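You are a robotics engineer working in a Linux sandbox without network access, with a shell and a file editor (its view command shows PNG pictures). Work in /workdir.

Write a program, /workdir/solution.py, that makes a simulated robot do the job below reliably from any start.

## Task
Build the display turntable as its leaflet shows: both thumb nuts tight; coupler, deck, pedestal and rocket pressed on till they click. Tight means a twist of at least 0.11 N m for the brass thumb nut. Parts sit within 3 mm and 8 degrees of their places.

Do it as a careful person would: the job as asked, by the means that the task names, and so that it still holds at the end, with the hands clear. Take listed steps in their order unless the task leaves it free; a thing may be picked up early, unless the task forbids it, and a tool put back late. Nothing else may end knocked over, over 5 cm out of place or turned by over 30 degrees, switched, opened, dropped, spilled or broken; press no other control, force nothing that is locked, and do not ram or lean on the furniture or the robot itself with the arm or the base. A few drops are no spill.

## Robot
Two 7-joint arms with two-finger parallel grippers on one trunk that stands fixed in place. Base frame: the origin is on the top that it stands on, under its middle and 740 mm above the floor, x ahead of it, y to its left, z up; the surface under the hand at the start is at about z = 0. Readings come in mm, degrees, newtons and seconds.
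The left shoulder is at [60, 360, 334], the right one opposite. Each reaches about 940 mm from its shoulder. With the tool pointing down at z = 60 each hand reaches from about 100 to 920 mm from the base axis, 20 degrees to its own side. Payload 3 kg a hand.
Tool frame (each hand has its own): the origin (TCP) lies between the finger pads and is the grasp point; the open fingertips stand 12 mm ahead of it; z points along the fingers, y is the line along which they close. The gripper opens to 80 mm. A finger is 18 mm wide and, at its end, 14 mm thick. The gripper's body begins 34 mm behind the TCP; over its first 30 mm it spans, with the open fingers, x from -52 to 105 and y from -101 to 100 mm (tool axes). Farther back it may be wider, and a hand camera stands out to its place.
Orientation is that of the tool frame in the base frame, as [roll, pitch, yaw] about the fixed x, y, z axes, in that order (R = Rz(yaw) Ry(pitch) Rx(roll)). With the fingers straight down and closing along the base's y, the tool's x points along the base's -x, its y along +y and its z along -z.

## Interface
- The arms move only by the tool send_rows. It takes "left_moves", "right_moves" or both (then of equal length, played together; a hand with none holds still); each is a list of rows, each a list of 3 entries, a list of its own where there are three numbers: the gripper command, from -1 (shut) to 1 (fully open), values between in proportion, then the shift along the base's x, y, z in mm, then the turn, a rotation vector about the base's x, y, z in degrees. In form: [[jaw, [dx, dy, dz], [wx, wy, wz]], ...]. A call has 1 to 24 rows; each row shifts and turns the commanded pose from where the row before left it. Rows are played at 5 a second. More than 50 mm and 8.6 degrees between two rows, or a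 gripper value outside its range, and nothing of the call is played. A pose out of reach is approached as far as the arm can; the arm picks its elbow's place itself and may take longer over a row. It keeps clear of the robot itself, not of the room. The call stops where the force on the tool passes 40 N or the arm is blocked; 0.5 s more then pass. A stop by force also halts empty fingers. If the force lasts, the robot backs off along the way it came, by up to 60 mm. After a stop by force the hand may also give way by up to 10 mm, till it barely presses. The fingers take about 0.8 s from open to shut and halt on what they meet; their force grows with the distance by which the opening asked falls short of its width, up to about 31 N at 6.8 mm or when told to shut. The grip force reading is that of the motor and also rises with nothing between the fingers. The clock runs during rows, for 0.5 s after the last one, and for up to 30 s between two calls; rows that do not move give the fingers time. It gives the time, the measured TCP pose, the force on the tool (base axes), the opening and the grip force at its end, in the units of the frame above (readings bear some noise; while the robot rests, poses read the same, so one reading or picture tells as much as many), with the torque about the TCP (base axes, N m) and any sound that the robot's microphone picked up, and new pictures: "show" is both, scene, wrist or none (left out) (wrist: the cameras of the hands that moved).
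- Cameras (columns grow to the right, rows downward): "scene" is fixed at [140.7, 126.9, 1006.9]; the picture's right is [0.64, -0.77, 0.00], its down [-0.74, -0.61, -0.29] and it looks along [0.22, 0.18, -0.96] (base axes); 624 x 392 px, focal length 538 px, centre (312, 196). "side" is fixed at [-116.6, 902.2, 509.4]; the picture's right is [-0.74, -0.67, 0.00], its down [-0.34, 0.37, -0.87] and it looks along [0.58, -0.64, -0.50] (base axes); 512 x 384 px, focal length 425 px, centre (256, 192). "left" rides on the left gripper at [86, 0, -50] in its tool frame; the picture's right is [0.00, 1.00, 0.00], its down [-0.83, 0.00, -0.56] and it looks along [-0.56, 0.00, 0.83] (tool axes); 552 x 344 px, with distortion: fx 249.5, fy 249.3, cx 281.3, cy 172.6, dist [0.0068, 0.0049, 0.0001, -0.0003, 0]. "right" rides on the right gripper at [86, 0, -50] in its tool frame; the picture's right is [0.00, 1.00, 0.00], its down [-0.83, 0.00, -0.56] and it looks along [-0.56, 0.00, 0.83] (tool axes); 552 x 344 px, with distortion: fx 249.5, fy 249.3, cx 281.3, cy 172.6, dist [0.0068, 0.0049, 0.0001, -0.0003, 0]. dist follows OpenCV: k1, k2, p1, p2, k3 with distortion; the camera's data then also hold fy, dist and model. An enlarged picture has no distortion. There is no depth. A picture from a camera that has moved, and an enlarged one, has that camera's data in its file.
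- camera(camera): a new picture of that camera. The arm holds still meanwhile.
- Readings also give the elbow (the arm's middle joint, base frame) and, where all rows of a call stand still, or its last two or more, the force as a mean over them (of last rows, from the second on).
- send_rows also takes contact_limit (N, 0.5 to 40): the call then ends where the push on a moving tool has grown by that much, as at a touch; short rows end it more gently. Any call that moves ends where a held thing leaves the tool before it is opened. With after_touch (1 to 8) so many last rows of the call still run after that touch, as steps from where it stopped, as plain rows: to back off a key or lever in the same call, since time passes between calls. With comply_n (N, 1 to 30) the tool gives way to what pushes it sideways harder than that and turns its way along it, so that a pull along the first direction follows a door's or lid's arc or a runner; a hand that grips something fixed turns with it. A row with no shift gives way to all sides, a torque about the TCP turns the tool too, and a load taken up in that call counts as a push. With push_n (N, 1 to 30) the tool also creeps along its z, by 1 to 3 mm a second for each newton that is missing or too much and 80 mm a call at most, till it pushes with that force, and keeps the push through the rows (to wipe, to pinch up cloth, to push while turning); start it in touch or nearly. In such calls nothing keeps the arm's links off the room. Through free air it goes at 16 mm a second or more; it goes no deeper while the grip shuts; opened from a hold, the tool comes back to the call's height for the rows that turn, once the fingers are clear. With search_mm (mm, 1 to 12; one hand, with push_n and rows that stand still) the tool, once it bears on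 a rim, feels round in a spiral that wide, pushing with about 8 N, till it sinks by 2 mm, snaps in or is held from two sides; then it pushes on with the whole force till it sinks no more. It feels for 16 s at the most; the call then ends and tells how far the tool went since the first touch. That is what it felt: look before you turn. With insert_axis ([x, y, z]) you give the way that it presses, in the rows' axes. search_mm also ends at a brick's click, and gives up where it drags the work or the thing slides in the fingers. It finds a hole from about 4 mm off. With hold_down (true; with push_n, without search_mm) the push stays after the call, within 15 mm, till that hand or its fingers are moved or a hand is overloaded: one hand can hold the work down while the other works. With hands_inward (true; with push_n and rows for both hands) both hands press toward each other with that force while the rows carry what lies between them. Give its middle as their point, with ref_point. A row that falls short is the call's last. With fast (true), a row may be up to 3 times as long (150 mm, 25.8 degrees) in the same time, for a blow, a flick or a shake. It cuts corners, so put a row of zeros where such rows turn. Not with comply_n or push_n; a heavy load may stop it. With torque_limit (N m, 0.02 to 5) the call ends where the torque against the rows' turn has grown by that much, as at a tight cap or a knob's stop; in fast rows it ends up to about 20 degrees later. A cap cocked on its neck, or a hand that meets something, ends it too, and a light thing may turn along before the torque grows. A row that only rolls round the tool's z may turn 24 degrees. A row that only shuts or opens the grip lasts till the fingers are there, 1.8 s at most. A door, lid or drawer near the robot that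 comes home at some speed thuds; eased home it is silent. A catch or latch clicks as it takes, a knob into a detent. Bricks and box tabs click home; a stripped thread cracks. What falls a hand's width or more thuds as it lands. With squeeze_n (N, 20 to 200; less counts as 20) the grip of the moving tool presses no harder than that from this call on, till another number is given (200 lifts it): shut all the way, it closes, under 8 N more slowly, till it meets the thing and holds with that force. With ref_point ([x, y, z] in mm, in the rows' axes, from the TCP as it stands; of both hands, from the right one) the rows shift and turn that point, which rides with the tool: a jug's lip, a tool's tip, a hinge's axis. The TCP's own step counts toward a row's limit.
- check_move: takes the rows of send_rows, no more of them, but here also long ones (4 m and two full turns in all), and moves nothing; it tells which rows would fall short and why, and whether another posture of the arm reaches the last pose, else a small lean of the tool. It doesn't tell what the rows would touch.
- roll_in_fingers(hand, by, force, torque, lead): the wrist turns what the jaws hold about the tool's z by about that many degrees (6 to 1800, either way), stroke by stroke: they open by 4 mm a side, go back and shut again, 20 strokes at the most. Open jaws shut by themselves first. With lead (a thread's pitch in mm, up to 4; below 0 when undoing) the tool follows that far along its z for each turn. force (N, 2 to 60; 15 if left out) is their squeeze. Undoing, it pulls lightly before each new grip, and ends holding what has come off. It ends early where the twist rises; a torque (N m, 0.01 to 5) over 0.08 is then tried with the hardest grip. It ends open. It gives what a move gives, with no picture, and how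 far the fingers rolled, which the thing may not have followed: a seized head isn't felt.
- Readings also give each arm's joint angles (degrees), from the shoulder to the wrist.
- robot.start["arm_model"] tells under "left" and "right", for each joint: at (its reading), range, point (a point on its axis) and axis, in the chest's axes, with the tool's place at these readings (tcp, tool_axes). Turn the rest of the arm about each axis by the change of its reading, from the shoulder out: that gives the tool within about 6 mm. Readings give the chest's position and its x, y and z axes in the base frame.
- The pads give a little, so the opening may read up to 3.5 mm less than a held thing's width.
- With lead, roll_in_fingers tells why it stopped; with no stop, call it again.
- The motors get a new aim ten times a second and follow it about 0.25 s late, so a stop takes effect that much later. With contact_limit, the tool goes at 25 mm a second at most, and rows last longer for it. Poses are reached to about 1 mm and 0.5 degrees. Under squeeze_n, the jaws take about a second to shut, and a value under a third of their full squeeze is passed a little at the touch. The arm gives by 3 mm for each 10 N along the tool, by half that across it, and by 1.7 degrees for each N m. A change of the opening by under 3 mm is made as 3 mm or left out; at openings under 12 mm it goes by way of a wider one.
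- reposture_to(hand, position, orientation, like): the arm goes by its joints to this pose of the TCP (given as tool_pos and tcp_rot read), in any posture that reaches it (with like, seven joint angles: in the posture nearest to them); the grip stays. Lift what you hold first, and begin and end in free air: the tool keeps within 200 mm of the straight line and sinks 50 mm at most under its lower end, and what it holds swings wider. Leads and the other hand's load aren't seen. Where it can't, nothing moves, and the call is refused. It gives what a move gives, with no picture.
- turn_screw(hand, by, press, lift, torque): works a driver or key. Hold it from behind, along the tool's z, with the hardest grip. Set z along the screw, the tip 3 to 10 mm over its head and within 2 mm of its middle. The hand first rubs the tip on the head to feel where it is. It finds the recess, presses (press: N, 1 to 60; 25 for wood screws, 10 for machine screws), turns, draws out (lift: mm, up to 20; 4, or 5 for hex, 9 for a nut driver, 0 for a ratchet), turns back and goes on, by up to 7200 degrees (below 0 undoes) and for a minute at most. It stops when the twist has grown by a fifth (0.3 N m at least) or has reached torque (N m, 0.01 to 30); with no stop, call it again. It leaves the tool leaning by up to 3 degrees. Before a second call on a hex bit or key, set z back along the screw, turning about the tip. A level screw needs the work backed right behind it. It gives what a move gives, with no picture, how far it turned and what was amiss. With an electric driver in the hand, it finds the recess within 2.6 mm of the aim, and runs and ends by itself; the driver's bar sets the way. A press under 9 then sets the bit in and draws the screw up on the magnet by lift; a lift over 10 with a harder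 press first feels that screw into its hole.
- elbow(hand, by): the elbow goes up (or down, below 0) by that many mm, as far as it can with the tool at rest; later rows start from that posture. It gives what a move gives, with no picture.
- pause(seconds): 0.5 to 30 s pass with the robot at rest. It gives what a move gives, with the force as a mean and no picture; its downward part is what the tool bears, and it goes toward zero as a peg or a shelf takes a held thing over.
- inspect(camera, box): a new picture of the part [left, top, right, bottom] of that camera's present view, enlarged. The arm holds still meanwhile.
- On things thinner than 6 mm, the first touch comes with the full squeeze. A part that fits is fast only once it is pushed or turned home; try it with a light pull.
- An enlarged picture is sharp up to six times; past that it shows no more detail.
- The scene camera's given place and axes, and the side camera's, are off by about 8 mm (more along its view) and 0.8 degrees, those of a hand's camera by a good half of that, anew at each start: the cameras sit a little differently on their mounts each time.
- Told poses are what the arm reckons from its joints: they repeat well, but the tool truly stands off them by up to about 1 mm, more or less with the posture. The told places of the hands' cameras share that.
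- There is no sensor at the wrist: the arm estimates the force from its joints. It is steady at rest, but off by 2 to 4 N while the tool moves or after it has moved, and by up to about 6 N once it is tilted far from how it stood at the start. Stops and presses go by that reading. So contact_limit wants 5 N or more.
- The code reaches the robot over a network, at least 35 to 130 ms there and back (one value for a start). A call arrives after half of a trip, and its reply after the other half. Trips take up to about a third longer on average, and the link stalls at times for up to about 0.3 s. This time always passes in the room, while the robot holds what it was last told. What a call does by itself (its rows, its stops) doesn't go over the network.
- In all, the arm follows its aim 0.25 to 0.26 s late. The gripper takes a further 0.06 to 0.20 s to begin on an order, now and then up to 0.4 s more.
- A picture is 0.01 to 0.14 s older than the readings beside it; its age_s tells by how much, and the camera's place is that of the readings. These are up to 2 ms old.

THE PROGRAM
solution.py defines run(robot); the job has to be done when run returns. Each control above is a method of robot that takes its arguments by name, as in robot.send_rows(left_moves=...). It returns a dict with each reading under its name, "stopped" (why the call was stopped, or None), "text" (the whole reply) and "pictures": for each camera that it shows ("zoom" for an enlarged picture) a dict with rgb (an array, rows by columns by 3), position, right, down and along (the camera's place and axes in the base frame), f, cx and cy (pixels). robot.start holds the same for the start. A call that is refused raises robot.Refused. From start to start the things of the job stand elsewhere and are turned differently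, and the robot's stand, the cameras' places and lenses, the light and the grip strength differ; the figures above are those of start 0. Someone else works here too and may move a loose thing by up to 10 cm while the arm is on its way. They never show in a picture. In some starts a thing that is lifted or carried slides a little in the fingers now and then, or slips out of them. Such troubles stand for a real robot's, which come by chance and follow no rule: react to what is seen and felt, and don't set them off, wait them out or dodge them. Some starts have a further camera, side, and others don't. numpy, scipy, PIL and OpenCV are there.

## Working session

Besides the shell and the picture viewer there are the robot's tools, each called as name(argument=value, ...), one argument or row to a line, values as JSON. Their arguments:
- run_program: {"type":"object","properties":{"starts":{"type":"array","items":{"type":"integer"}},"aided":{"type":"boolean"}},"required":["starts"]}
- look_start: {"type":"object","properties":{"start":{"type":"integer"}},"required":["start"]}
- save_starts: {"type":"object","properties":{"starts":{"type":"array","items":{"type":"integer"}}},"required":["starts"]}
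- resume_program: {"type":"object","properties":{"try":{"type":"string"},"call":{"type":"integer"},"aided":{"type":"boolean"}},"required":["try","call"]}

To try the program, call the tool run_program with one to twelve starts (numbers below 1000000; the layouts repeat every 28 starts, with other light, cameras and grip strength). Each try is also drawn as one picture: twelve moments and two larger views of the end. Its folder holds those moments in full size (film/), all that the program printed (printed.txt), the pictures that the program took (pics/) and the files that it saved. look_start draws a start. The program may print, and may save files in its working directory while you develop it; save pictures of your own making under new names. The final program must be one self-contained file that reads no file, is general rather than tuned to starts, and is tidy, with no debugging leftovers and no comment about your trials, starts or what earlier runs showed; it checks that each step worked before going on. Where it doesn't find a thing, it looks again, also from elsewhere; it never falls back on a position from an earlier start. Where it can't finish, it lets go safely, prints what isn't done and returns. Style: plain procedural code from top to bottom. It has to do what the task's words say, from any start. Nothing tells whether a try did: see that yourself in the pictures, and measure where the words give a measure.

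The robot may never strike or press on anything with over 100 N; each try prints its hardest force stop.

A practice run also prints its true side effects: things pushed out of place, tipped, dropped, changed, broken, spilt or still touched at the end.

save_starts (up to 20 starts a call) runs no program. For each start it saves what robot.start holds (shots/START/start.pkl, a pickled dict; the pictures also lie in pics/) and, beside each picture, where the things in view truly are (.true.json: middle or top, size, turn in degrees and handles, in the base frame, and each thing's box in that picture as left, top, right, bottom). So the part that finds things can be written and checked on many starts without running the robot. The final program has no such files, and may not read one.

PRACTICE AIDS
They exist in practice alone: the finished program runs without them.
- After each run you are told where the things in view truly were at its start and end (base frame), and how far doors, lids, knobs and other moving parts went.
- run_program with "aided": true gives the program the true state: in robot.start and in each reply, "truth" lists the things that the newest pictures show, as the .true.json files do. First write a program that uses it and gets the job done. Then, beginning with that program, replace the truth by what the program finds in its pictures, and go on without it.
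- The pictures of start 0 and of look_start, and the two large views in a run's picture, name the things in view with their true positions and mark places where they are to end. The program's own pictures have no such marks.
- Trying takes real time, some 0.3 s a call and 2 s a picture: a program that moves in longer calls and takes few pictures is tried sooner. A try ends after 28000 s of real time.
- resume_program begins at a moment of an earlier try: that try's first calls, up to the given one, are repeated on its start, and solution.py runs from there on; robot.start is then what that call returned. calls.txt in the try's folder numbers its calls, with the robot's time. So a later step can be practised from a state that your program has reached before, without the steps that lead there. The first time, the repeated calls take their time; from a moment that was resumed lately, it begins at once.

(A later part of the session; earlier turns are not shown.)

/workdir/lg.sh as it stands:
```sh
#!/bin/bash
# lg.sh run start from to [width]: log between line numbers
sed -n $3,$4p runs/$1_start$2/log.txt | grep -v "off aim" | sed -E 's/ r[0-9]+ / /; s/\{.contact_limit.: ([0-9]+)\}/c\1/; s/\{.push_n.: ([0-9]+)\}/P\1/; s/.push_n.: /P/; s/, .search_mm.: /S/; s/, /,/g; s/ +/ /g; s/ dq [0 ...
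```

View /workdir/v/m.png

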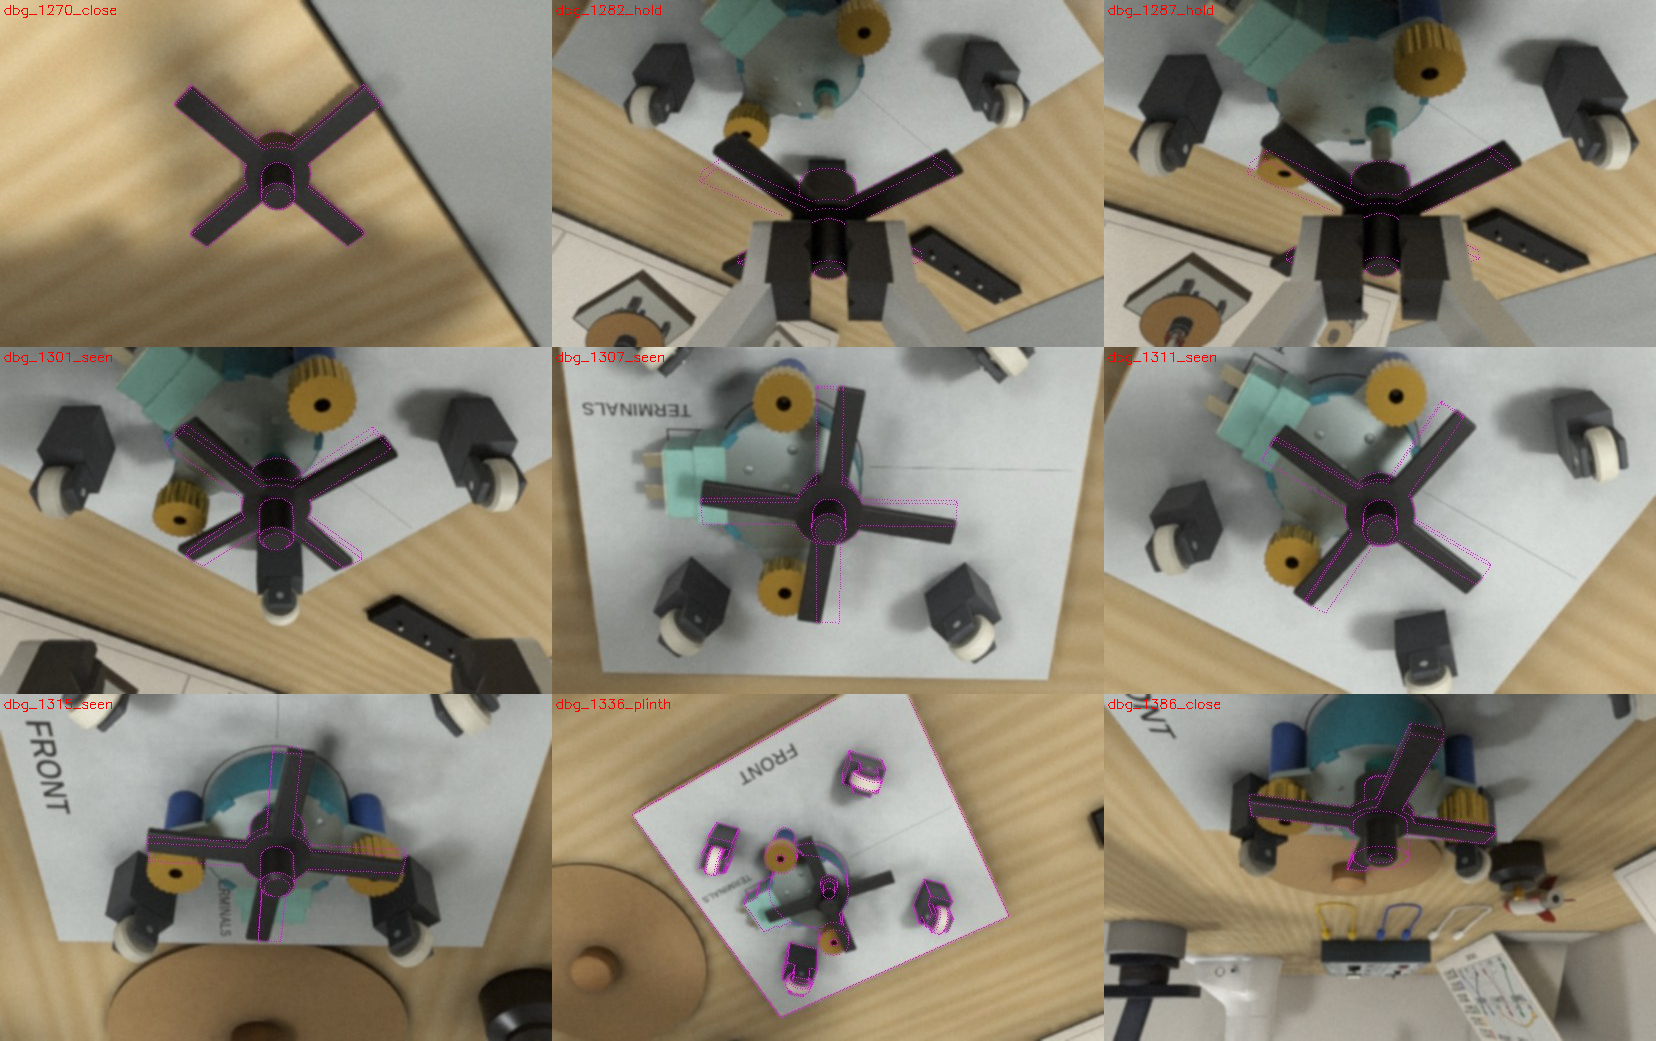

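```bash
cd /workdir; cat src/c_vision.py; for d in runs/047_start* runs/046_start*; do echo "$d: $(grep -h '^seen rocket\|^seen coupler' $d/log.txt | cut -c1-75 | tr -s ' ' | tr '\n' '|')"; done
```

```text
# ---------------------------------------------------------------- matching models to pictures

def project(view, points):
    seen = moved(inv(view.camera), points)
    return seen[..., :2] / np.maximum(seen[..., 2:], 1) * view.f + view.centre


def hidden(shape, points, eye):
    """Which points the shape hides from the eye; all in the shape's frame."""
    rays = eye - points
    points = points + 0.4 * unit(rays)
    covered = np.zeros(len(points), bool)
    for (_, corners), planes in zip(shape.solids, shape.planes):
        middle = corners.mean(0)
        near = np.flatnonzero(norm(cross(middle - points, unit(rays)), axis=1) < norm(corners - middle, axis=1).max())
        slope = rays[near] @ planes[:, :3].T
        reach = -(points[near] @ planes[:, :3].T + planes[:, 3] + 0.03) / np.where(abs(slope) < 1e-9, 1e-9, slope)
        covered[near] |= np.where(slope < 0, reach, 0).max(1, initial=0) < np.where(slope >= 0, reach, 1).min(1, initial=1)
    return covered


def outline(view, shape, pose, screens=()):
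    """The edge points of the shape that the view should show: their indices, pixels, normals and weights."""
    eye = moved(inv(pose), view.camera[:3, 3])
    front_1, front_2 = (((eye - shape.at) * normal).sum(1) > 0 for normal in (shape.normal_1, shape.normal_2))
    index = np.flatnonzero((front_1 != front_2) | (shape.sharp & front_1))
    pixels = project(view, moved(pose, shape.at[index]))
    index = index[((pixels > 4) & (pixels < view.size - 5)).all(1)]
    for screen, place in [(shape, pose), *view.screens, *screens]:
        index = index[~hidden(screen, moved(inv(place) @ pose, shape.at[index]), moved(inv(place), view.camera[:3, 3]))]
    pixels = project(view, moved(pose, shape.at[index]))
    way = unit(project(view, moved(pose, shape.at[index] + 0.1 * shape.way[index])) - pixels)
    return index, pixels, way[:, ::-1] * [-1, 1], shape.length[index] * np.where((front_1 & front_2)[index], 0.4, 1)


def nearest_edges(view, pixels, normals, reach):
    """How far along its normal each pixel has a clear edge, and how clear that is (0 to 1)."""
    steps = np.arange(-reach - 1.5, reach + 1.6, 0.5)
    lines = pixels[:, None] + steps[None, :, None] * normals[:, None]
    beside = (normals[:, ::-1] * [1, -1])[:, None]
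    colour = sum(cv2.remap(view.image, np.float32(lines + k * beside), None, cv2.INTER_LINEAR, borderMode=cv2.BORDER_REPLICATE)
                 for k in (-1.5, 0, 1.5)) / 3
    change, steps = norm(colour[:, 4:] - colour[:, :-4], axis=2), steps[3:-3]
    peak = (change[:, 1:-1] >= change[:, :-2]) & (change[:, 1:-1] > change[:, 2:])
    best = np.argmax(peak * np.sqrt(np.minimum(change[:, 1:-1], 60)) * np.exp(-0.7 * (steps / reach) ** 2), 1)
    each = np.arange(len(pixels))
    before, at, after = (change[each, best + k] for k in range(3))
    fine = 0.25 * np.clip((before - after) / np.minimum(before - 2 * at + after, -1e-6), -1, 1)
    return steps[best] + fine, np.clip((at - 3) / 12, 0, 1) * peak[each, best]


def fit(views, shape, pose, spread, reach, axes=np.eye(3), about=None, screens=()):
    """Move the shape's outline onto the edges in the views; gives its pose and the share of the outline that matches.

    `spread` tells how far it is likely to be shifted along and turned round `axes`, at the model's point `about`.
    """
    pose, total, prior = pose.copy(), np.zeros(6), 1 / np.maximum(spread, 1e-3) ** 2
    for reach in np.geomspace(reach, 0.3, 6):
        pivot = moved(pose, shape.middle if about is None else about)
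        rows, whole = [], 0
        for view in views:
            index, pixels, normals, weight = outline(view, shape, pose, screens)
            if len(index):
                points = moved(pose, shape.at[index])
                seen = moved(inv(view.camera), points)
                pixel_size = seen[:, 2] / view.f
                offset, clear = nearest_edges(view, pixels, normals, max(2, reach / np.median(pixel_size)))
                pull = np.c_[normals, -(normals * seen[:, :2]).sum(1) / seen[:, 2]] @ view.camera[:3, :3].T
                rows.append(np.c_[pull @ axes, np.radians(cross(points - pivot, pull)) @ axes, offset * pixel_size,
                                  clear * weight, pixel_size])
                whole += weight.sum()
        if whole < 10:
            return pose, 0.0
        rows = np.vstack(rows)
        slopes, (offset, weight, pixel_size), step = rows[:, :6], rows[:, 6:].T, np.zeros(6)
        for share in (0.8, 0.5, 0.3, 0.25):
            scale = np.maximum(0.6 * pixel_size, reach * share)
            trust = 0.3 * weight / scale ** 2 / (1 + ((offset - slopes @ step) / scale) ** 2) ** 2
            step = np.linalg.solve(slopes.T @ (slopes * trust[:, None]) + np.diag(prior), slopes.T @ (trust * offset) - prior * total)
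        total += step
        pose = frame(pivot + axes @ step[:3], axes @ step[3:]) @ frame(-pivot) @ pose
    return pose, float(weight[abs(offset - slopes @ step) < np.maximum(1.2 * pixel_size, 0.2)].sum() / whole)


def painted(view, shape, pose, colours, size, corner=(0, 0)):
    """A picture of the shape that holds, at each pixel, 1 + the place of its colour in `colours`."""
    canvas = np.zeros(size[::-1], np.uint8)
    solids = [(colour, moved(pose, points)) for colour, points in shape.solids if colour in colours]
    for colour, points in sorted(solids, key=lambda solid: solid[1][:, 2].mean()):
        hull = cv2.convexHull(np.int32((project(view, points) - corner) * 16))
        cv2.fillConvexPoly(canvas, hull, colours.index(colour) + 1, cv2.LINE_8, 4)
    return canvas

runs/047_start344: seen coupler [ 0.39 0.52 0.62 -0. 0. -0.17] [0.92, 0.93, 0.46, 0.13]|seen rocket [-0.03 -0.39 0.12 -0. -0. -0.05] [0.83, 0.83, 0.34, 0.31, |
runs/047_start345: seen coupler [ 0.34 0.22 0.1 -0. 0. 0.35] [0.86, 0.86, 0.43, 0.22]|seen rocket [-0.04 -0.05 -0.01 0. -0. -0.06] [0.84, 0.84, 0.31, 0.27, |
runs/047_start346: seen coupler [ 0.76 0.03 -0.03 -0. -0. 0.18] [0.83, 0.83, 0.28, 0.13]|seen rocket [-0.01 -0.02 0.01 0. 0. -0.21] [0.85, 0.86, 0.39, 0.32, |
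runs/047_start347: seen coupler [-0.24 0.27 -0.43 0. -0. -0.15] [0.82, 0.48, 0.3, 0.26] |seen rocket [-0.05 0.12 0.44 0. 0. -0.49] [0.84, 0.81, 0.8, 0.22, 0|
runs/047_start348: seen coupler [-0.67 -0.14 0.4 -0. -0. -0.24] [0.88, 0.56, 0.47, 0.13]|seen rocket [-0.05 -0.29 0.03 0. -0. -0.04] [0.81, 0.8, 0.29, 0.23, 0|
runs/047_start349: seen coupler [-0.29 -0.12 -0.21 -0. 0. 0.16] [0.81, 0.81, 0.41, 0.15]|seen rocket [ 0.12 -0.04 0.04 -0. 0. -4.15] [0.83, 0.77, 0.33, 0.28, |
runs/047_start350: seen coupler [ 0.5 -0.13 0.05 0. -0. -0.62] [0.87, 0.87, 0.5, 0.19] |seen rocket [0.06 0.03 0.03 0. 0. 0.05] [0.86, 0.86, 0.38, 0.3, 0.31] T|
runs/047_start351: seen coupler [ 0.46 0.22 -0.12 0. -0. 0.25] [0.84, 0.84, 0.41, 0.17]|seen rocket [-0.01 -0.1 -0.08 -0. 0. -5.29] [0.76, 0.69, 0.38, 0.28, |
runs/047_start352: seen coupler [-0.12 -0.44 -0.01 -0. 0. 0.38] [0.83, 0.82, 0.29, 0.13]|seen rocket [ 0.05 0.03 0.01 -0. -0. 2.35] [0.83, 0.83, 0.38, 0.32, |
runs/047_start353: seen coupler [-0.08 -0.13 -0.8 0. 0. -2.43] [0.32, 0.22, 0.23, 0.12]|seen coupler [-0.16 0.17 -0.68 -0. -0. 0.52] [0.22, 0.17, 0.14, 0.16]|seen coupler [-0.2 0.13 -0.73 -0. 0. -1.29] [0.27, 0.16, 0.16, 0.2] |seen coupler [-0. -0.06 -0.52 0. 0. -2.55] [0.31, 0.18, 0.18, 0.13]|
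runs/047_start354: seen coupler [-0.27 0.68 0.33 -0. 0. 0.21] [0.85, 0.85, 0.48, 0.21]|seen rocket [ 0.05 0.01 -0.01 -0. -0. -0.12] [0.89, 0.88, 0.39, 0.36, |
runs/047_start355: seen coupler [-0.34 0.1 0.14 0. 0. -0.18] [0.87, 0.57, 0.36, 0.26]|seen rocket [ 0.13 -0.03 0.23 -0. 0. -0.35] [0.85, 0.85, 0.35, 0.35, |
runs/046_start332: seen coupler [ 0.12 -0.01 -0.09 0. -0. -0.03] [0.82, 0.82, 0.25, 0.15]|seen rocket [-0.02 -0.04 -0.01 0. 0. -0.14] [0.72, 0.72, 0.35, 0.34, |
runs/046_start333: seen coupler [-0.13 0.46 0.26 -0. -0. -0.13] [0.81, 0.81, 0.31, 0.15]|seen rocket [-0.05 -0.17 -0.27 0. -0. -0.21] [0.91, 0.91, 0.86, 0.27, |
runs/046_start334: seen coupler [ 0.21 0.61 -0.01 0. 0. -2.21] [0.9, 0.9, 0.47, 0.29] T|seen rocket [ 0.24 0.02 0.13 -0. -0. -0.02] [0.77, 0.78, 0.34, 0.29, |
runs/046_start335: seen coupler [-0.32 0.32 0.38 0. 0. 0.4 ] [0.87, 0.87, 0.5, 0.35] |seen rocket [-0.05 -0.08 0. -0. 0. -0.42] [0.77, 0.78, 0.41, 0.39, |
runs/046_start336: seen coupler [-0.74 0.4 0.2 -0. 0. 0.34] [0.86, 0.87, 0.14, 0.16]|seen rocket [ 0.71 -0.66 0.24 -0. 0. 0.28] [0.75, 0.75, 0.21, 0.15, |
runs/046_start337: seen coupler [-0.26 -0.64 -0.02 0. -0. 0.46] [0.92, 0.92, 0.21, 0.19]|seen rocket [ 0.42 -0.03 0.16 0. -0. -0.01] [0.8, 0.8, 0.35, 0.3, 0.3|
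runs/046_start338: 
runs/046_start339: seen coupler [ 0.85 -0.07 -0.21 0. 0. -0. ] [0.88, 0.49, 0.17, 0.24]|seen rocket [-0.04 0.04 -0.04 0. -0. 0.32] [0.72, 0.71, 0.26, 0.22, |
runs/046_start340: seen coupler [-0.03 0.34 -0.37 -0. 0. -0.68] [0.84, 0.52, 0.47, 0.18]|seen rocket [ 0.17 0.01 0.17 0. 0. -0.06] [0.84, 0.84, 0.38, 0.3, 0|
runs/046_start341: seen coupler [ 0.03 0.24 -0.16 0. 0. -0.39] [0.85, 0.52, 0.47, 0.32]|seen rocket [-0.07 -0.1 0.09 0. 0. -0.37] [0.78, 0.78, 0.35, 0.31, |
runs/046_start342: seen coupler [ 0.1 0.47 0.16 -0. 0. -0.06] [0.86, 0.86, 0.41, 0.15]|seen rocket [-0.3 0.02 0.3 -0. 0. 0.03] [0.86, 0.86, 0.4, 0.34, 0|
runs/046_start343: seen coupler [-0.06 0.12 -0.36 0. 0. -0.35] [0.79, 0.79, 0.21, 0.11]|seen rocket [ 0. -0.1 0.35 0. 0. -0.14] [0.82, 0.82, 0.37, 0.27, |
```

```bash
cd /workdir; ls runs/047_start344 | grep -v "^dbg_\|^cell_\|^study_"; ls runs/047_start344/film | head -30; grep -h "^seen rocket\|^seen coupler" runs/04[0-3]_start*/log.txt | tr -s ' ' | cut -c1-150 | head -40; for d in runs/04[0-3]_start*; do grep -h "^track" $d/log.txt | tail -1 | tr -s ' ' | cut -c1-110 | sed "s#^#$d #"; done | head -30
```

```text
calls.txt
film
film.png
log.txt
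pics
printed.txt
solution.py
00_0s.png
01_53s.png
02_104s.png
03_150s.png
04_271s.png
05_372s.png
06_573s.png
07_804s.png
08_1010s.png
09_1182s.png
10_1457s.png
11_1671s.png
seen coupler [ 0.12 0.03 -0.07 0. -0. 0.16] [0.82, 0.52, 0.46, 0.17] T[333.0, 261.0, 68.0] y87.0 t0 d1.0
seen rocket [ 0.42 -0.32 0.25 0. -0. 1.27] [0.67, 0.62, 0.21, 0.18, 0.19] T[333.0, 261.0, 146.0] y-90.0 t0 d0.6
seen coupler [ 0.37 0.56 -0.4 -0. 0. 1.09] [0.94, 0.59, 0.15, 0.19] T[316.0, 255.0, 68.0] y-97.0 t0 d0.8
seen rocket [ 0.13 -0.02 0.05 0. -0. -0.05] [0.86, 0.86, 0.41, 0.31, 0.26] T[315.0, 255.0, 146.0] y-9.0 t0 d1.2
seen coupler [-0.37 0.65 -0.01 -0. -0. -1.4 ] [0.86, 0.86, 0.31, 0.35] T[286.0, 124.0, 68.0] y-94.0 t0 d1.1
seen rocket [-0.1 -0.02 0.22 -0. 0. -0.01] [0.77, 0.76, 0.28, 0.23, 0.22] T[281.0, 121.0, 146.0] y-93.0 t0 d0.7
seen coupler [-0.25 0.35 0.11 -0. 0. -1.63] [0.83, 0.83, 0.2, 0.13] T[299.0, 120.0, 68.0] y176.0 t0 d0.5
seen rocket [ 0.2 -0. 0.08 -0. -0. 0.06] [0.82, 0.82, 0.38, 0.31, 0.31] T[299.0, 120.0, 146.0] y-4.0 t0 d0.4
seen coupler [-0.12 0.6 0.15 -0. -0. -1.75] [0.88, 0.56, 0.53, 0.36] T[288.0, 121.0, 68.0] y-4.0 t0 d0.7
seen rocket [ 0.42 -0.02 0.16 -0. -0. -0.03] [0.86, 0.86, 0.38, 0.33, 0.31] T[287.0, 122.0, 146.0] y-2.0 t0 d0.1
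seen coupler [-0.26 0.22 -0.07 -0. -0. 0.04] [0.83, 0.53, 0.52, 0.32] T[341.0, 150.0, 68.0] y144.0 t0 d1.0
seen coupler [ 0.46 0.46 -0.04 0. -0. -0.56] [0.89, 0.89, 0.21, 0.17] T[263.0, 164.0, 68.0] y-10.0 t0 d0.1
seen rocket [-0.01 0.09 0.47 0. 0. -0.37] [0.83, 0.82, 0.82, 0.24, 0.25] T[263.0, 164.0, 146.0] y-9.0 t0 d0.5
seen coupler [-0.63 -0.28 0.46 -0. 0. -0.3 ] [0.91, 0.91, 0.46, 0.17] T[334.0, 472.0, 68.0] y92.0 t0 d1.1
seen rocket [ 0.18 -0.01 0.13 -0. -0. 0. ] [0.79, 0.78, 0.37, 0.3, 0.29] T[334.0, 472.0, 146.0] y2.0 t0 d0.4
seen coupler [-0.59 0.06 0.16 -0. -0. -0.13] [0.85, 0.85, 0.51, 0.16] T[339.0, 169.0, 68.0] y178.0 t0 d0.1
seen rocket [ 0.31 -0.04 0.12 0. 0. -0.09] [0.86, 0.86, 0.4, 0.32, 0.33] T[339.0, 169.0, 146.0] y-2.0 t0 d0.7
seen coupler [-0.16 -0.23 -0.2 0. -0. -0.26] [0.81, 0.81, 0.27, 0.15] T[339.0, 171.0, 68.0] y178.0 t0 d0.6
seen rocket [-0.02 0.03 0.4 -0. 0. 1.24] [0.67, 0.67, 0.27, 0.2, 0.21] T[339.0, 171.0, 146.0] y89.0 t0 d0.4
seen coupler [-0.06 0.46 0.04 -0. -0. 0.09] [0.88, 0.88, 0.21, 0.17] T[315.0, 451.0, 68.0] y-92.0 t0 d1.4
seen rocket [ 0.25 -0.04 0.09 0. -0. -0.04] [0.85, 0.85, 0.39, 0.37, 0.36] T[315.0, 451.0, 146.0] y-3.0 t0 d1.0
seen coupler [-0.06 0.59 0.3 -0. 0. 0.77] [0.87, 0.87, 0.51, 0.33] T[291.0, 122.0, 68.0] y-93.0 t0 d0.7
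seen rocket [ 0.14 0. 0.07 -0. -0. 0. ] [0.81, 0.81, 0.39, 0.33, 0.35] T[291.0, 122.0, 146.0] y-3.0 t0 d0.9
seen coupler [-0.24 -0.66 -0.26 -0. -0. 0.52] [0.77, 0.77, 0.11, 0.18] T[339.0, 370.0, 68.0] y-91.0 t0 d0.3
seen rocket [ 0.2 -0.01 0.1 -0. -0. -0.02] [0.84, 0.84, 0.37, 0.32, 0.32] T[339.0, 370.0, 146.0] y-3.0 t0 d0.5
seen coupler [ 0.06 1.06 -0.32 -0. -0. -0.43] [0.84, 0.53, 0.33, 0.21] T[338.0, 170.0, 68.0] y-92.0 t0 d0.4
seen rocket [-0.05 0.02 0. -0. 0. 0.04] [0.82, 0.83, 0.39, 0.31, 0.32] T[338.0, 170.0, 146.0] y-1.0 t0 d0.5
seen coupler [-0.65 0.16 0.42 0. 0. -0.49] [0.87, 0.87, 0.5, 0.31] T[339.0, 169.0, 68.0] y-4.0 t0 d1.2
seen rocket [-0. -0.06 -0.01 -0. -0. -0.22] [0.82, 0.53, 0.25, 0.21, 0.23] T[339.0, 169.0, 146.0] y-4.0 t0 d1.2
runs/040_start112 track [333.04 261.09 -0.34 -0. 0. -90.78] 0.64 T[333.0, 262.0, 28.0] y-93.0 t0 d0.7
runs/040_start113 track [346.7 360.62 0.29 0. 0. -87.43] 0.82 T[347.0, 360.0, 28.0] y-86.0 t0 d0.6
runs/040_start114 track [279.35 314.54 0.1 -0. 0. -96.26] 0.92 T[280.0, 314.0, 28.0] y-96.0 t0 d0.4
runs/040_start115 track [338.39 262.32 -0.64 -0. 0. -92.11] 0.93 T[339.0, 262.0, 28.0] y-92.0 t0 d0.4
runs/040_start116 track [313.98 254.53 0.04 0. 0. -99.17] 0.87 T[315.0, 255.0, 28.0] y-98.0 t0 d1.9
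runs/040_start117 track [280.48 121.62 -0.33 0. 0. -93.36] 0.74 T[280.0, 121.0, 28.0] y-93.0 t0 d1.0
runs/040_start118 track [299.04 119.6 -0.11 -0. -0. -93.48] 0.84 T[299.0, 120.0, 28.0] y-92.0 t0 d0.7
runs/040_start119 track [287.34 122.08 -0.27 0. 0. -92.49] 0.84 T[287.0, 122.0, 28.0] y-92.0 t0 d0.6
runs/040_start120 track [314.43 158.04 -0.71 0. -0. -87.15] 0.98 T[314.0, 158.0, 28.0] y-87.0 t0 d0.4
runs/040_start121 track [291.88 420.04 -0.71 0. 0. -94.01] 0.86 T[291.0, 420.0, 28.0] y-94.0 t0 d1.7
runs/040_start122 track [ 341.81 150.36 -0.57 -0. 0. -125.59] 0.92 T[342.0, 150.0, 28.0] y-126.0 t0 d0.4
runs/040_start123 track [263.02 164.53 -0.68 -0. 0. 170.96] 0.92 T[263.0, 164.0, 28.0] y171.0 t0 d0.7
runs/043_start124 track [333.96 471.66 0.08 0. 0. -88.02] 0.77 T[334.0, 472.0, 28.0] y-88.0 t0 d0.6 N[(249, 55), (103, 55)]
runs/043_start125 track [338.64 169.1 0.82 0. 0. -91.46] 0.83 T[339.0, 169.0, 28.0] y-92.0 t0 d0.9 N[(267, 55), (2, 55)]
runs/043_start126 track [291.63 117.98 -0.28 -0. -0. -88.47] 0.85 T[292.0, 118.0, 28.0] y-88.0 t0 d0.2 N[]
runs/043_start127 track [232.65 112.42 -0.44 0. 0. 5.15] 0.85 T[233.0, 112.0, 28.0] y5.0 t0 d0.8 N[]
runs/043_start128 track [338.76 171.3 -0.54 0. -0. -91.93] 0.68 T[340.0, 171.0, 28.0] y-92.0 t0 d1.5 N[(38, 55), (1, 55)]
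runs/043_start129 track [314.79 450.06 -0.11 0. -0. -93.21] 0.88 T[315.0, 450.0, 28.0] y-93.0 t0 d1.5 N[(147, 55), (293, 55)]
runs/043_start130 track [290.21 122.11 -0.21 -0. 0. -93.34] 0.83 T[291.0, 122.0, 28.0] y-93.0 t0 d1.7 N[(68, 55), (7, 55)]
runs/043_start131 track [338.69 369.78 -0.17 0. 0. -92.78] 0.83 T[340.0, 370.0, 28.0] y-92.0 t0 d2.2 N[(187, 55), (130, 55)]
runs/043_start132 track [319.75 162.37 0.83 -0. -0. -93.02] 0.87 T[321.0, 163.0, 28.0] y-94.0 t0 d1.0 N[(80, 59)]
runs/043_start133 track [337.56 170.34 -0.12 0. 0. -90.19] 0.81 T[339.0, 170.0, 28.0] y-91.0 t0 d2.4 N[(67, 55), (186, 55)]
runs/043_start134 track [368.62 191.49 -0.6 0. 0. -89.58] 0.87 T[369.0, 191.0, 28.0] y-90.0 t0 d0.2 N[(19, 55), (327, 55)]
runs/043_start135 track [338.25 169.94 -0.47 -0. 0. -94.14] 0.79 T[339.0, 170.0, 28.0] y-93.0 t0 d1.1 N[(141, 55), (153, 55)]
```

```bash
cd /workdir; ./lg.sh 047 346 $(( $(wc -l < runs/047_start346/log.txt) - 42 )) 9999 170; ls runs/047_start346/pics | tail -5; python -c "
import cv2; im=cv2.imread('runs/047_start346/film.png'); print(im.shape)"
```

```text
 #1213 t1986.2 send1 [372.7,-23.6,17.1] [D,-45.0,58.9] F[-0.4,-1.2,0.7] w23.8 
 #1214 t1987.4 send3 [372.4,-23.5,33.0] [D,-45.0,58.9] F[-0.1,-1.1,-0.6] w23.8 
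 #1215 t1988.7 send3 [372.6,-23.2,87.6] [D,-45.0,58.9] F[-0.8,-1.7,-1.2] w23.8 
 #1216 t1990.3 send5 [372.7,-23.4,175.5] [D,-45.0,58.9] F[-0.2,-2.0,-0.6] w23.8 
mount [341.37 170.08 149.28 -154.86 8.98 84.84] [19. 7. 5. 128. 15. 100. -167.] 9
 #1217 t1995.2 repo0 [340.9,170.2,240.2] [D,57.4,-6.3] F[1.2,-1.2,0.1] w23.8 
 #1218 t1996.1 send1 [341.1,170.2,219.4] [D,57.5,-6.8] F[0.8,-0.3,1.9] w23.8 
hold rocket [-1.62 0.02 1.04 -0.25 -1.6 0.04] 0.63
track [338.02 171.25 -0.97 0. 0. -92. ] 0.96 T? 
 #1222 t1998.8 send2 [342.8,170.3,181.3] [D,55.7,-6.6] F[0.3,0.1,0.7] w23.8 
 #1223 t2000.2 send4c9 [342.7,170.3,166.7] [D,55.8,-6.6] F[0.2,1.0,1.7] w23.8 
hold rocket [-0. -0.09 0.04 -0.09 0.28 -0.02] 0.64
track [337.55 170.71 -1.23 0. 0. -91.81] 0.87 T? 
sharpen [0.22 -0.05 -0. ] 0.83
 #1228 t2002.8 send1 [342.8,170.3,162.0] [D,55.8,-6.6] F[-0.2,0.0,1.0] w23.8 
 #1229 t2006.9 send16c7 [342.7,169.8,150.2] [D,56.0,-6.5] F[0.2,0.4,1.9] w23.8  stopped in row 16 TOUCH
gap 1.9 of 11 peck 0
 #1230 t2008.3 send4P8 [342.9,169.8,149.9] [D,56.2,-6.5] F[-0.7,0.7,7.9] w23.5 
gap at 8 1.6 
 #1231 t2009.7 send4P14 [343.2,169.7,149.7] [D,56.4,-6.5] F[-2.5,1.5,15.4] w23.5 
gap at 14 1.4 
 #1232 t2011.2 send4P22 [343.1,170.0,149.0] [D,56.5,-6.4] F[-4.1,2.5,23.3] w23.5 heard: snap; 
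gap at 22 0.7 snap
 #1233 t2013.1 send1 [343.0,170.0,149.0] [D,56.4,-6.3] F[-0.1,0.5,0.7] w31.7 
 #1234 t2014.3 send3 [342.8,170.1,158.6] [D,56.4,-6.3] F[0.0,0.3,-0.4] w31.7 
 #1235 t2015.8 send4 [342.4,170.2,219.2] [D,56.1,-6.3] F[-0.1,0.5,0.6] w31.7 
 #1236 t2017.0 send1 [342.7,170.2,219.3] [D,56.2,-6.3] F[-0.2,0.2,0.3] w79.7 
track [338.62 170.44 -0.6 0. 0. -96.5 ] 0.84 T? 
seen rocket [-0.01 -0.02 0.01 0. 0. -0.21] [0.85,0.86,0.39,0.32,0.3] T?
 #1240 t2020.7 send2 [341.5,170.0,239.6] [D,57.1,-6.5] F[0.7,0.9,0.7] w79.7 
 #1241 t2026.0 repo0 [408.1,190.4,381.0] [D,-33.8,179.7] F[0.4,0.0,0.0] w79.7 
975_zoom.png
982_zoom.json
982_zoom.png
983_zoom.json
983_zoom.png
(1000, 1280, 3)
```

View /workdir/runs/047_start346/film.png

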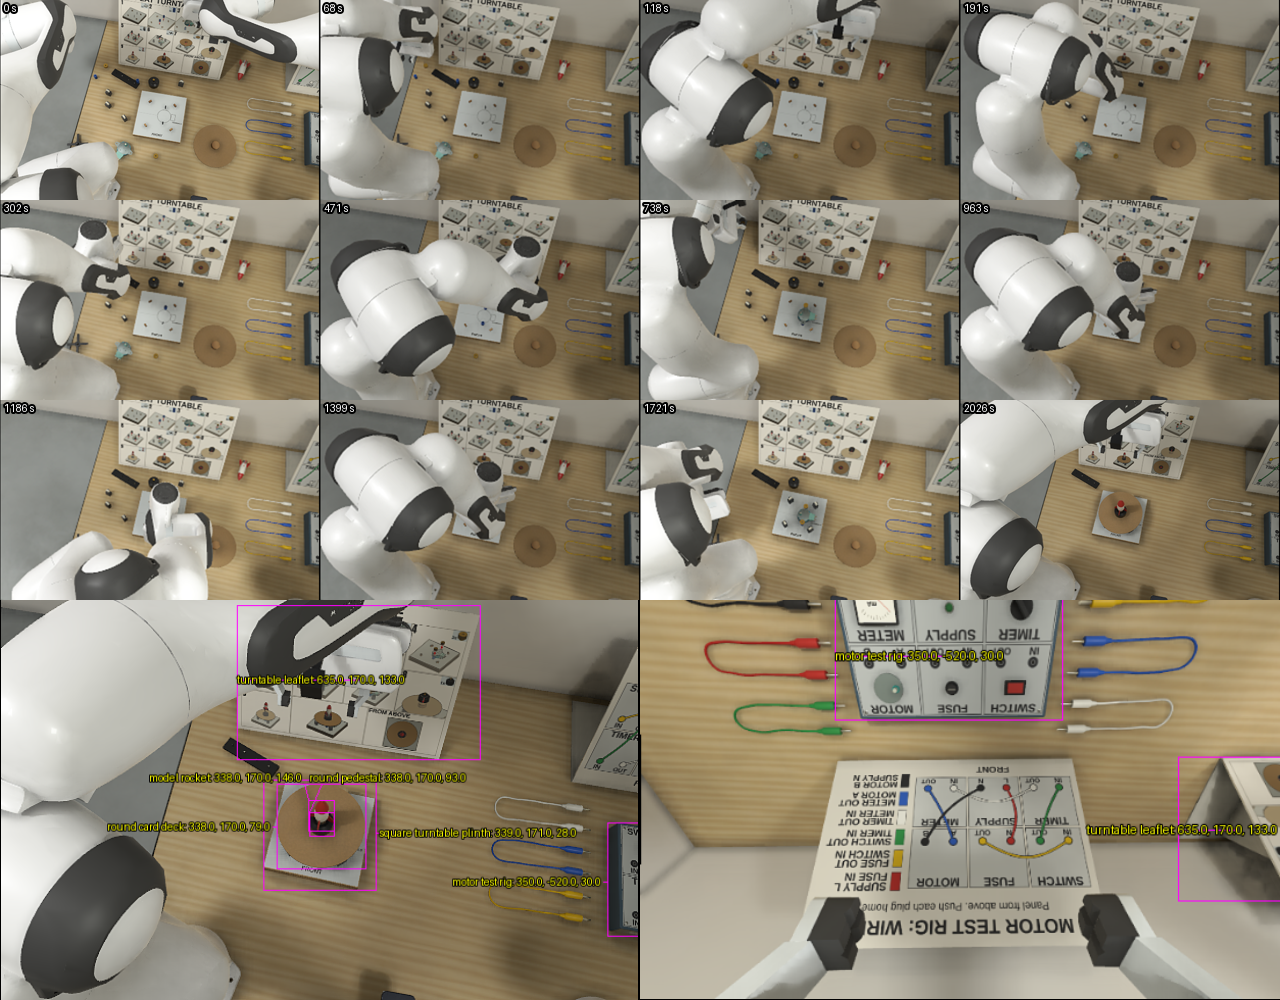

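```bash
cd /workdir; cat rv.py; cat dev.py; cat src/a_geometry.py; ls runs/046_start334/pics | head -3; ls runs/047_start353/pics | wc -l
```

```text
"replay views of a run"
from dev import *
import json,os
globals().update(load(*'abcdefghi'))
def pic(run,n):
    j=json.load(open(f'runs/{run}/pics/{n:03d}_zoom.json')); j['rgb']=cv2.imread(f'runs/{run}/pics/{n:03d}_zoom.png')[:,:,::-1]; return j
def numbers(run): return sorted(int(os.path.basename(f).split('_')[0]) for f in glob.glob(f'runs/{run}/pics/*_zoom.json'))
def fix_of(run):
    d=pickle.load(open(sorted(glob.glob(f'runs/{run}/dbg_*_*.pkl'))[-1],'rb')); v=d['view']
    js={n:json.load(open(f'runs/{run}/pics/{n:03d}_zoom.json')) for n in numbers(run)}; n=min(js,key=lambda n:norm(js[n]['position']-v['camera'][:3,3])+abs(js[n]['f']-v['f']))
    return inv(camT(js[n]))@v['camera'], inv(v['tool'])@v['camera']
def views_of(run,ns,opening=80):
    fix,mount=fix_of(run); gains=white_balance([mkview(pic(run,n),fix) for n in ns]); out=[]
    for n in ns:
        v=mkview(pic(run,n),fix); v.image=v.image*gains; v.tool=v.camera@inv(mount); v.screens=[(finger_shape(opening),v.tool)]; v.n=n; read_colours(v); out.append(v)
    return out
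def surveys(run):
    ns=numbers(run); out=[]
    for k,n in enumerate(ns[:-7]):
        if all(ns[k+i+1]==ns[k+i]+1 and 380<json.load(open(f'runs/{run}/pics/{ns[k+i]:03d}_zoom.json'))['position'][2] for i in (0,2,4,6)) and not (out and n in out[-1]):
            out.append([m for m in ns[k:k+10] if json.load(open(f'runs/{run}/pics/{m:03d}_zoom.json'))['position'][2]>380])
    return out
def show(t): return f"{t.name} {middle_of(t).round()} lean{lean_of(t.pose):.0f} s{t.sureness:.2f}"+(f" sh{t.share:.2f}" if hasattr(t,'share') else '')
import pickle,glob,time,sys
def load(*names):
    g={}
    exec('\n'.join(open(f).read() for f in sorted(glob.glob('src/*.py')) if f[4] in names),g); return g
globals().update(load(*'abc'))
np.set_printoptions(precision=2,suppress=True,linewidth=200)
def vec(T): return np.r_[T[:3,3],turn_of(T)]
def camT(p):
    T=np.eye(4); T[:3,:3]=Rotation.from_matrix(np.array([p['right'],p['down'],p['along']]).T).as_matrix(); T[:3,3]=p['position']; return T
def readT(r,h):
    T=np.eye(4); T[:3,:3]=Rotation.from_euler('xyz',r[h+'_tcp_rot'],degrees=True).as_matrix(); T[:3,3]=r[h+'_tool_pos']; return T
def mkview(p,fix=np.eye(4)):
    return SimpleNamespace(told=camT(p),camera=camT(p)@fix,f=p['f'],centre=np.array([p['cx'],p['cy']])-0.5,rgb=p['rgb'],size=np.array(p['rgb'].shape[1::-1]),image=cv2.GaussianBlur(p['rgb'].astype(np.float32),(0,0),0.8),screens=[])
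def draw(view,items,scale=2,screens=()):
    im=cv2.resize(np.uint8(view.image)[:,:,::-1],None,fx=scale,fy=scale,interpolation=cv2.INTER_CUBIC)
    for m,T in items:
        for a in (outline(view,m,T,screens)[1]+0.5)*scale-0.5: cv2.circle(im,(int(a[0]*16),int(a[1]*16)),8,(255,0,255),-1,cv2.LINE_AA,4)
    return im
RUNS=sorted(glob.glob('runs/03[12]_*'))
"""Build the display turntable: spacers, motor, thumb nuts, roller posts, coupler, deck, pedestal, rocket.

Every part has a small solid model. The hand cameras find the parts by matching these models to the
pictures, and each move is checked against them before it is made. Lengths are in mm and angles in
degrees; a pose is a 4 x 4 matrix in the base frame.
"""
from itertools import chain, product
from types import SimpleNamespace

import cv2
import numpy as np
from numpy.linalg import inv, norm
from scipy.spatial import ConvexHull, cKDTree
from scipy.spatial.transform import Rotation

UP = np.array([0.0, 0.0, 1.0])


def changed(record, **fields):
    return SimpleNamespace(**{**vars(record), **fields})


# ---------------------------------------------------------------- poses

def unit(v):
    return v / np.maximum(norm(v, axis=-1, keepdims=True), 1e-9)


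def cross(a, b):
    """As numpy's, but much quicker for small arrays."""
    return a.take((1, 2, 0), -1) * b.take((2, 0, 1), -1) - a.take((2, 0, 1), -1) * b.take((1, 2, 0), -1)


def frame(at=(0, 0, 0), turn=(0, 0, 0)):
    pose = np.eye(4)
    pose[:3, :3] = cv2.Rodrigues(np.radians(np.array(turn, float)))[0]
    pose[:3, 3] = at
    return pose


def spin(angle):
    return frame(turn=(0, 0, angle))


def turning(a, b, about=(0, 0, 0)):
    """The shortest turn, about this point, that takes direction a to direction b."""
    axis = cross(a, b) + (1e-6, 0, 0)
    return frame(about, unit(axis) * np.degrees(np.arctan2(norm(axis), a @ b))) @ frame(-np.array(about))


def directions(count):
    """Unit vectors spread evenly all round."""
    z, angle = np.linspace(1, -1, count), np.arange(count) * np.pi * (3 - np.sqrt(5))
    return np.c_[np.sqrt(1 - z * z) * np.cos(angle), np.sqrt(1 - z * z) * np.sin(angle), z]


def raised(pose, height):
    return frame((0, 0, height)) @ pose


def pointing_down(at, yaw, pitch=0):
    """A tool pose. With a pitch above 0 the hand leans away from its camera, which then rides high."""
    return frame(at, (0, 0, yaw)) @ frame(turn=(0, 180 + pitch, 0))


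def moved(pose, points):
    return np.asarray(points, float) @ pose[:3, :3].T + pose[:3, 3]


def turn_of(pose):
    return Rotation.from_matrix(pose[:3, :3]).as_rotvec(degrees=True)


def lean_of(pose):
    return np.degrees(np.arccos(np.clip(pose[2, 2], -1, 1)))


def apart(a, b):
    """The distance and the angle between two poses."""
    return norm(a[:3, 3] - b[:3, 3]), norm(turn_of(inv(a) @ b))

798ls: cannot access 'runs/046_start334/pics': No such file or directory
```

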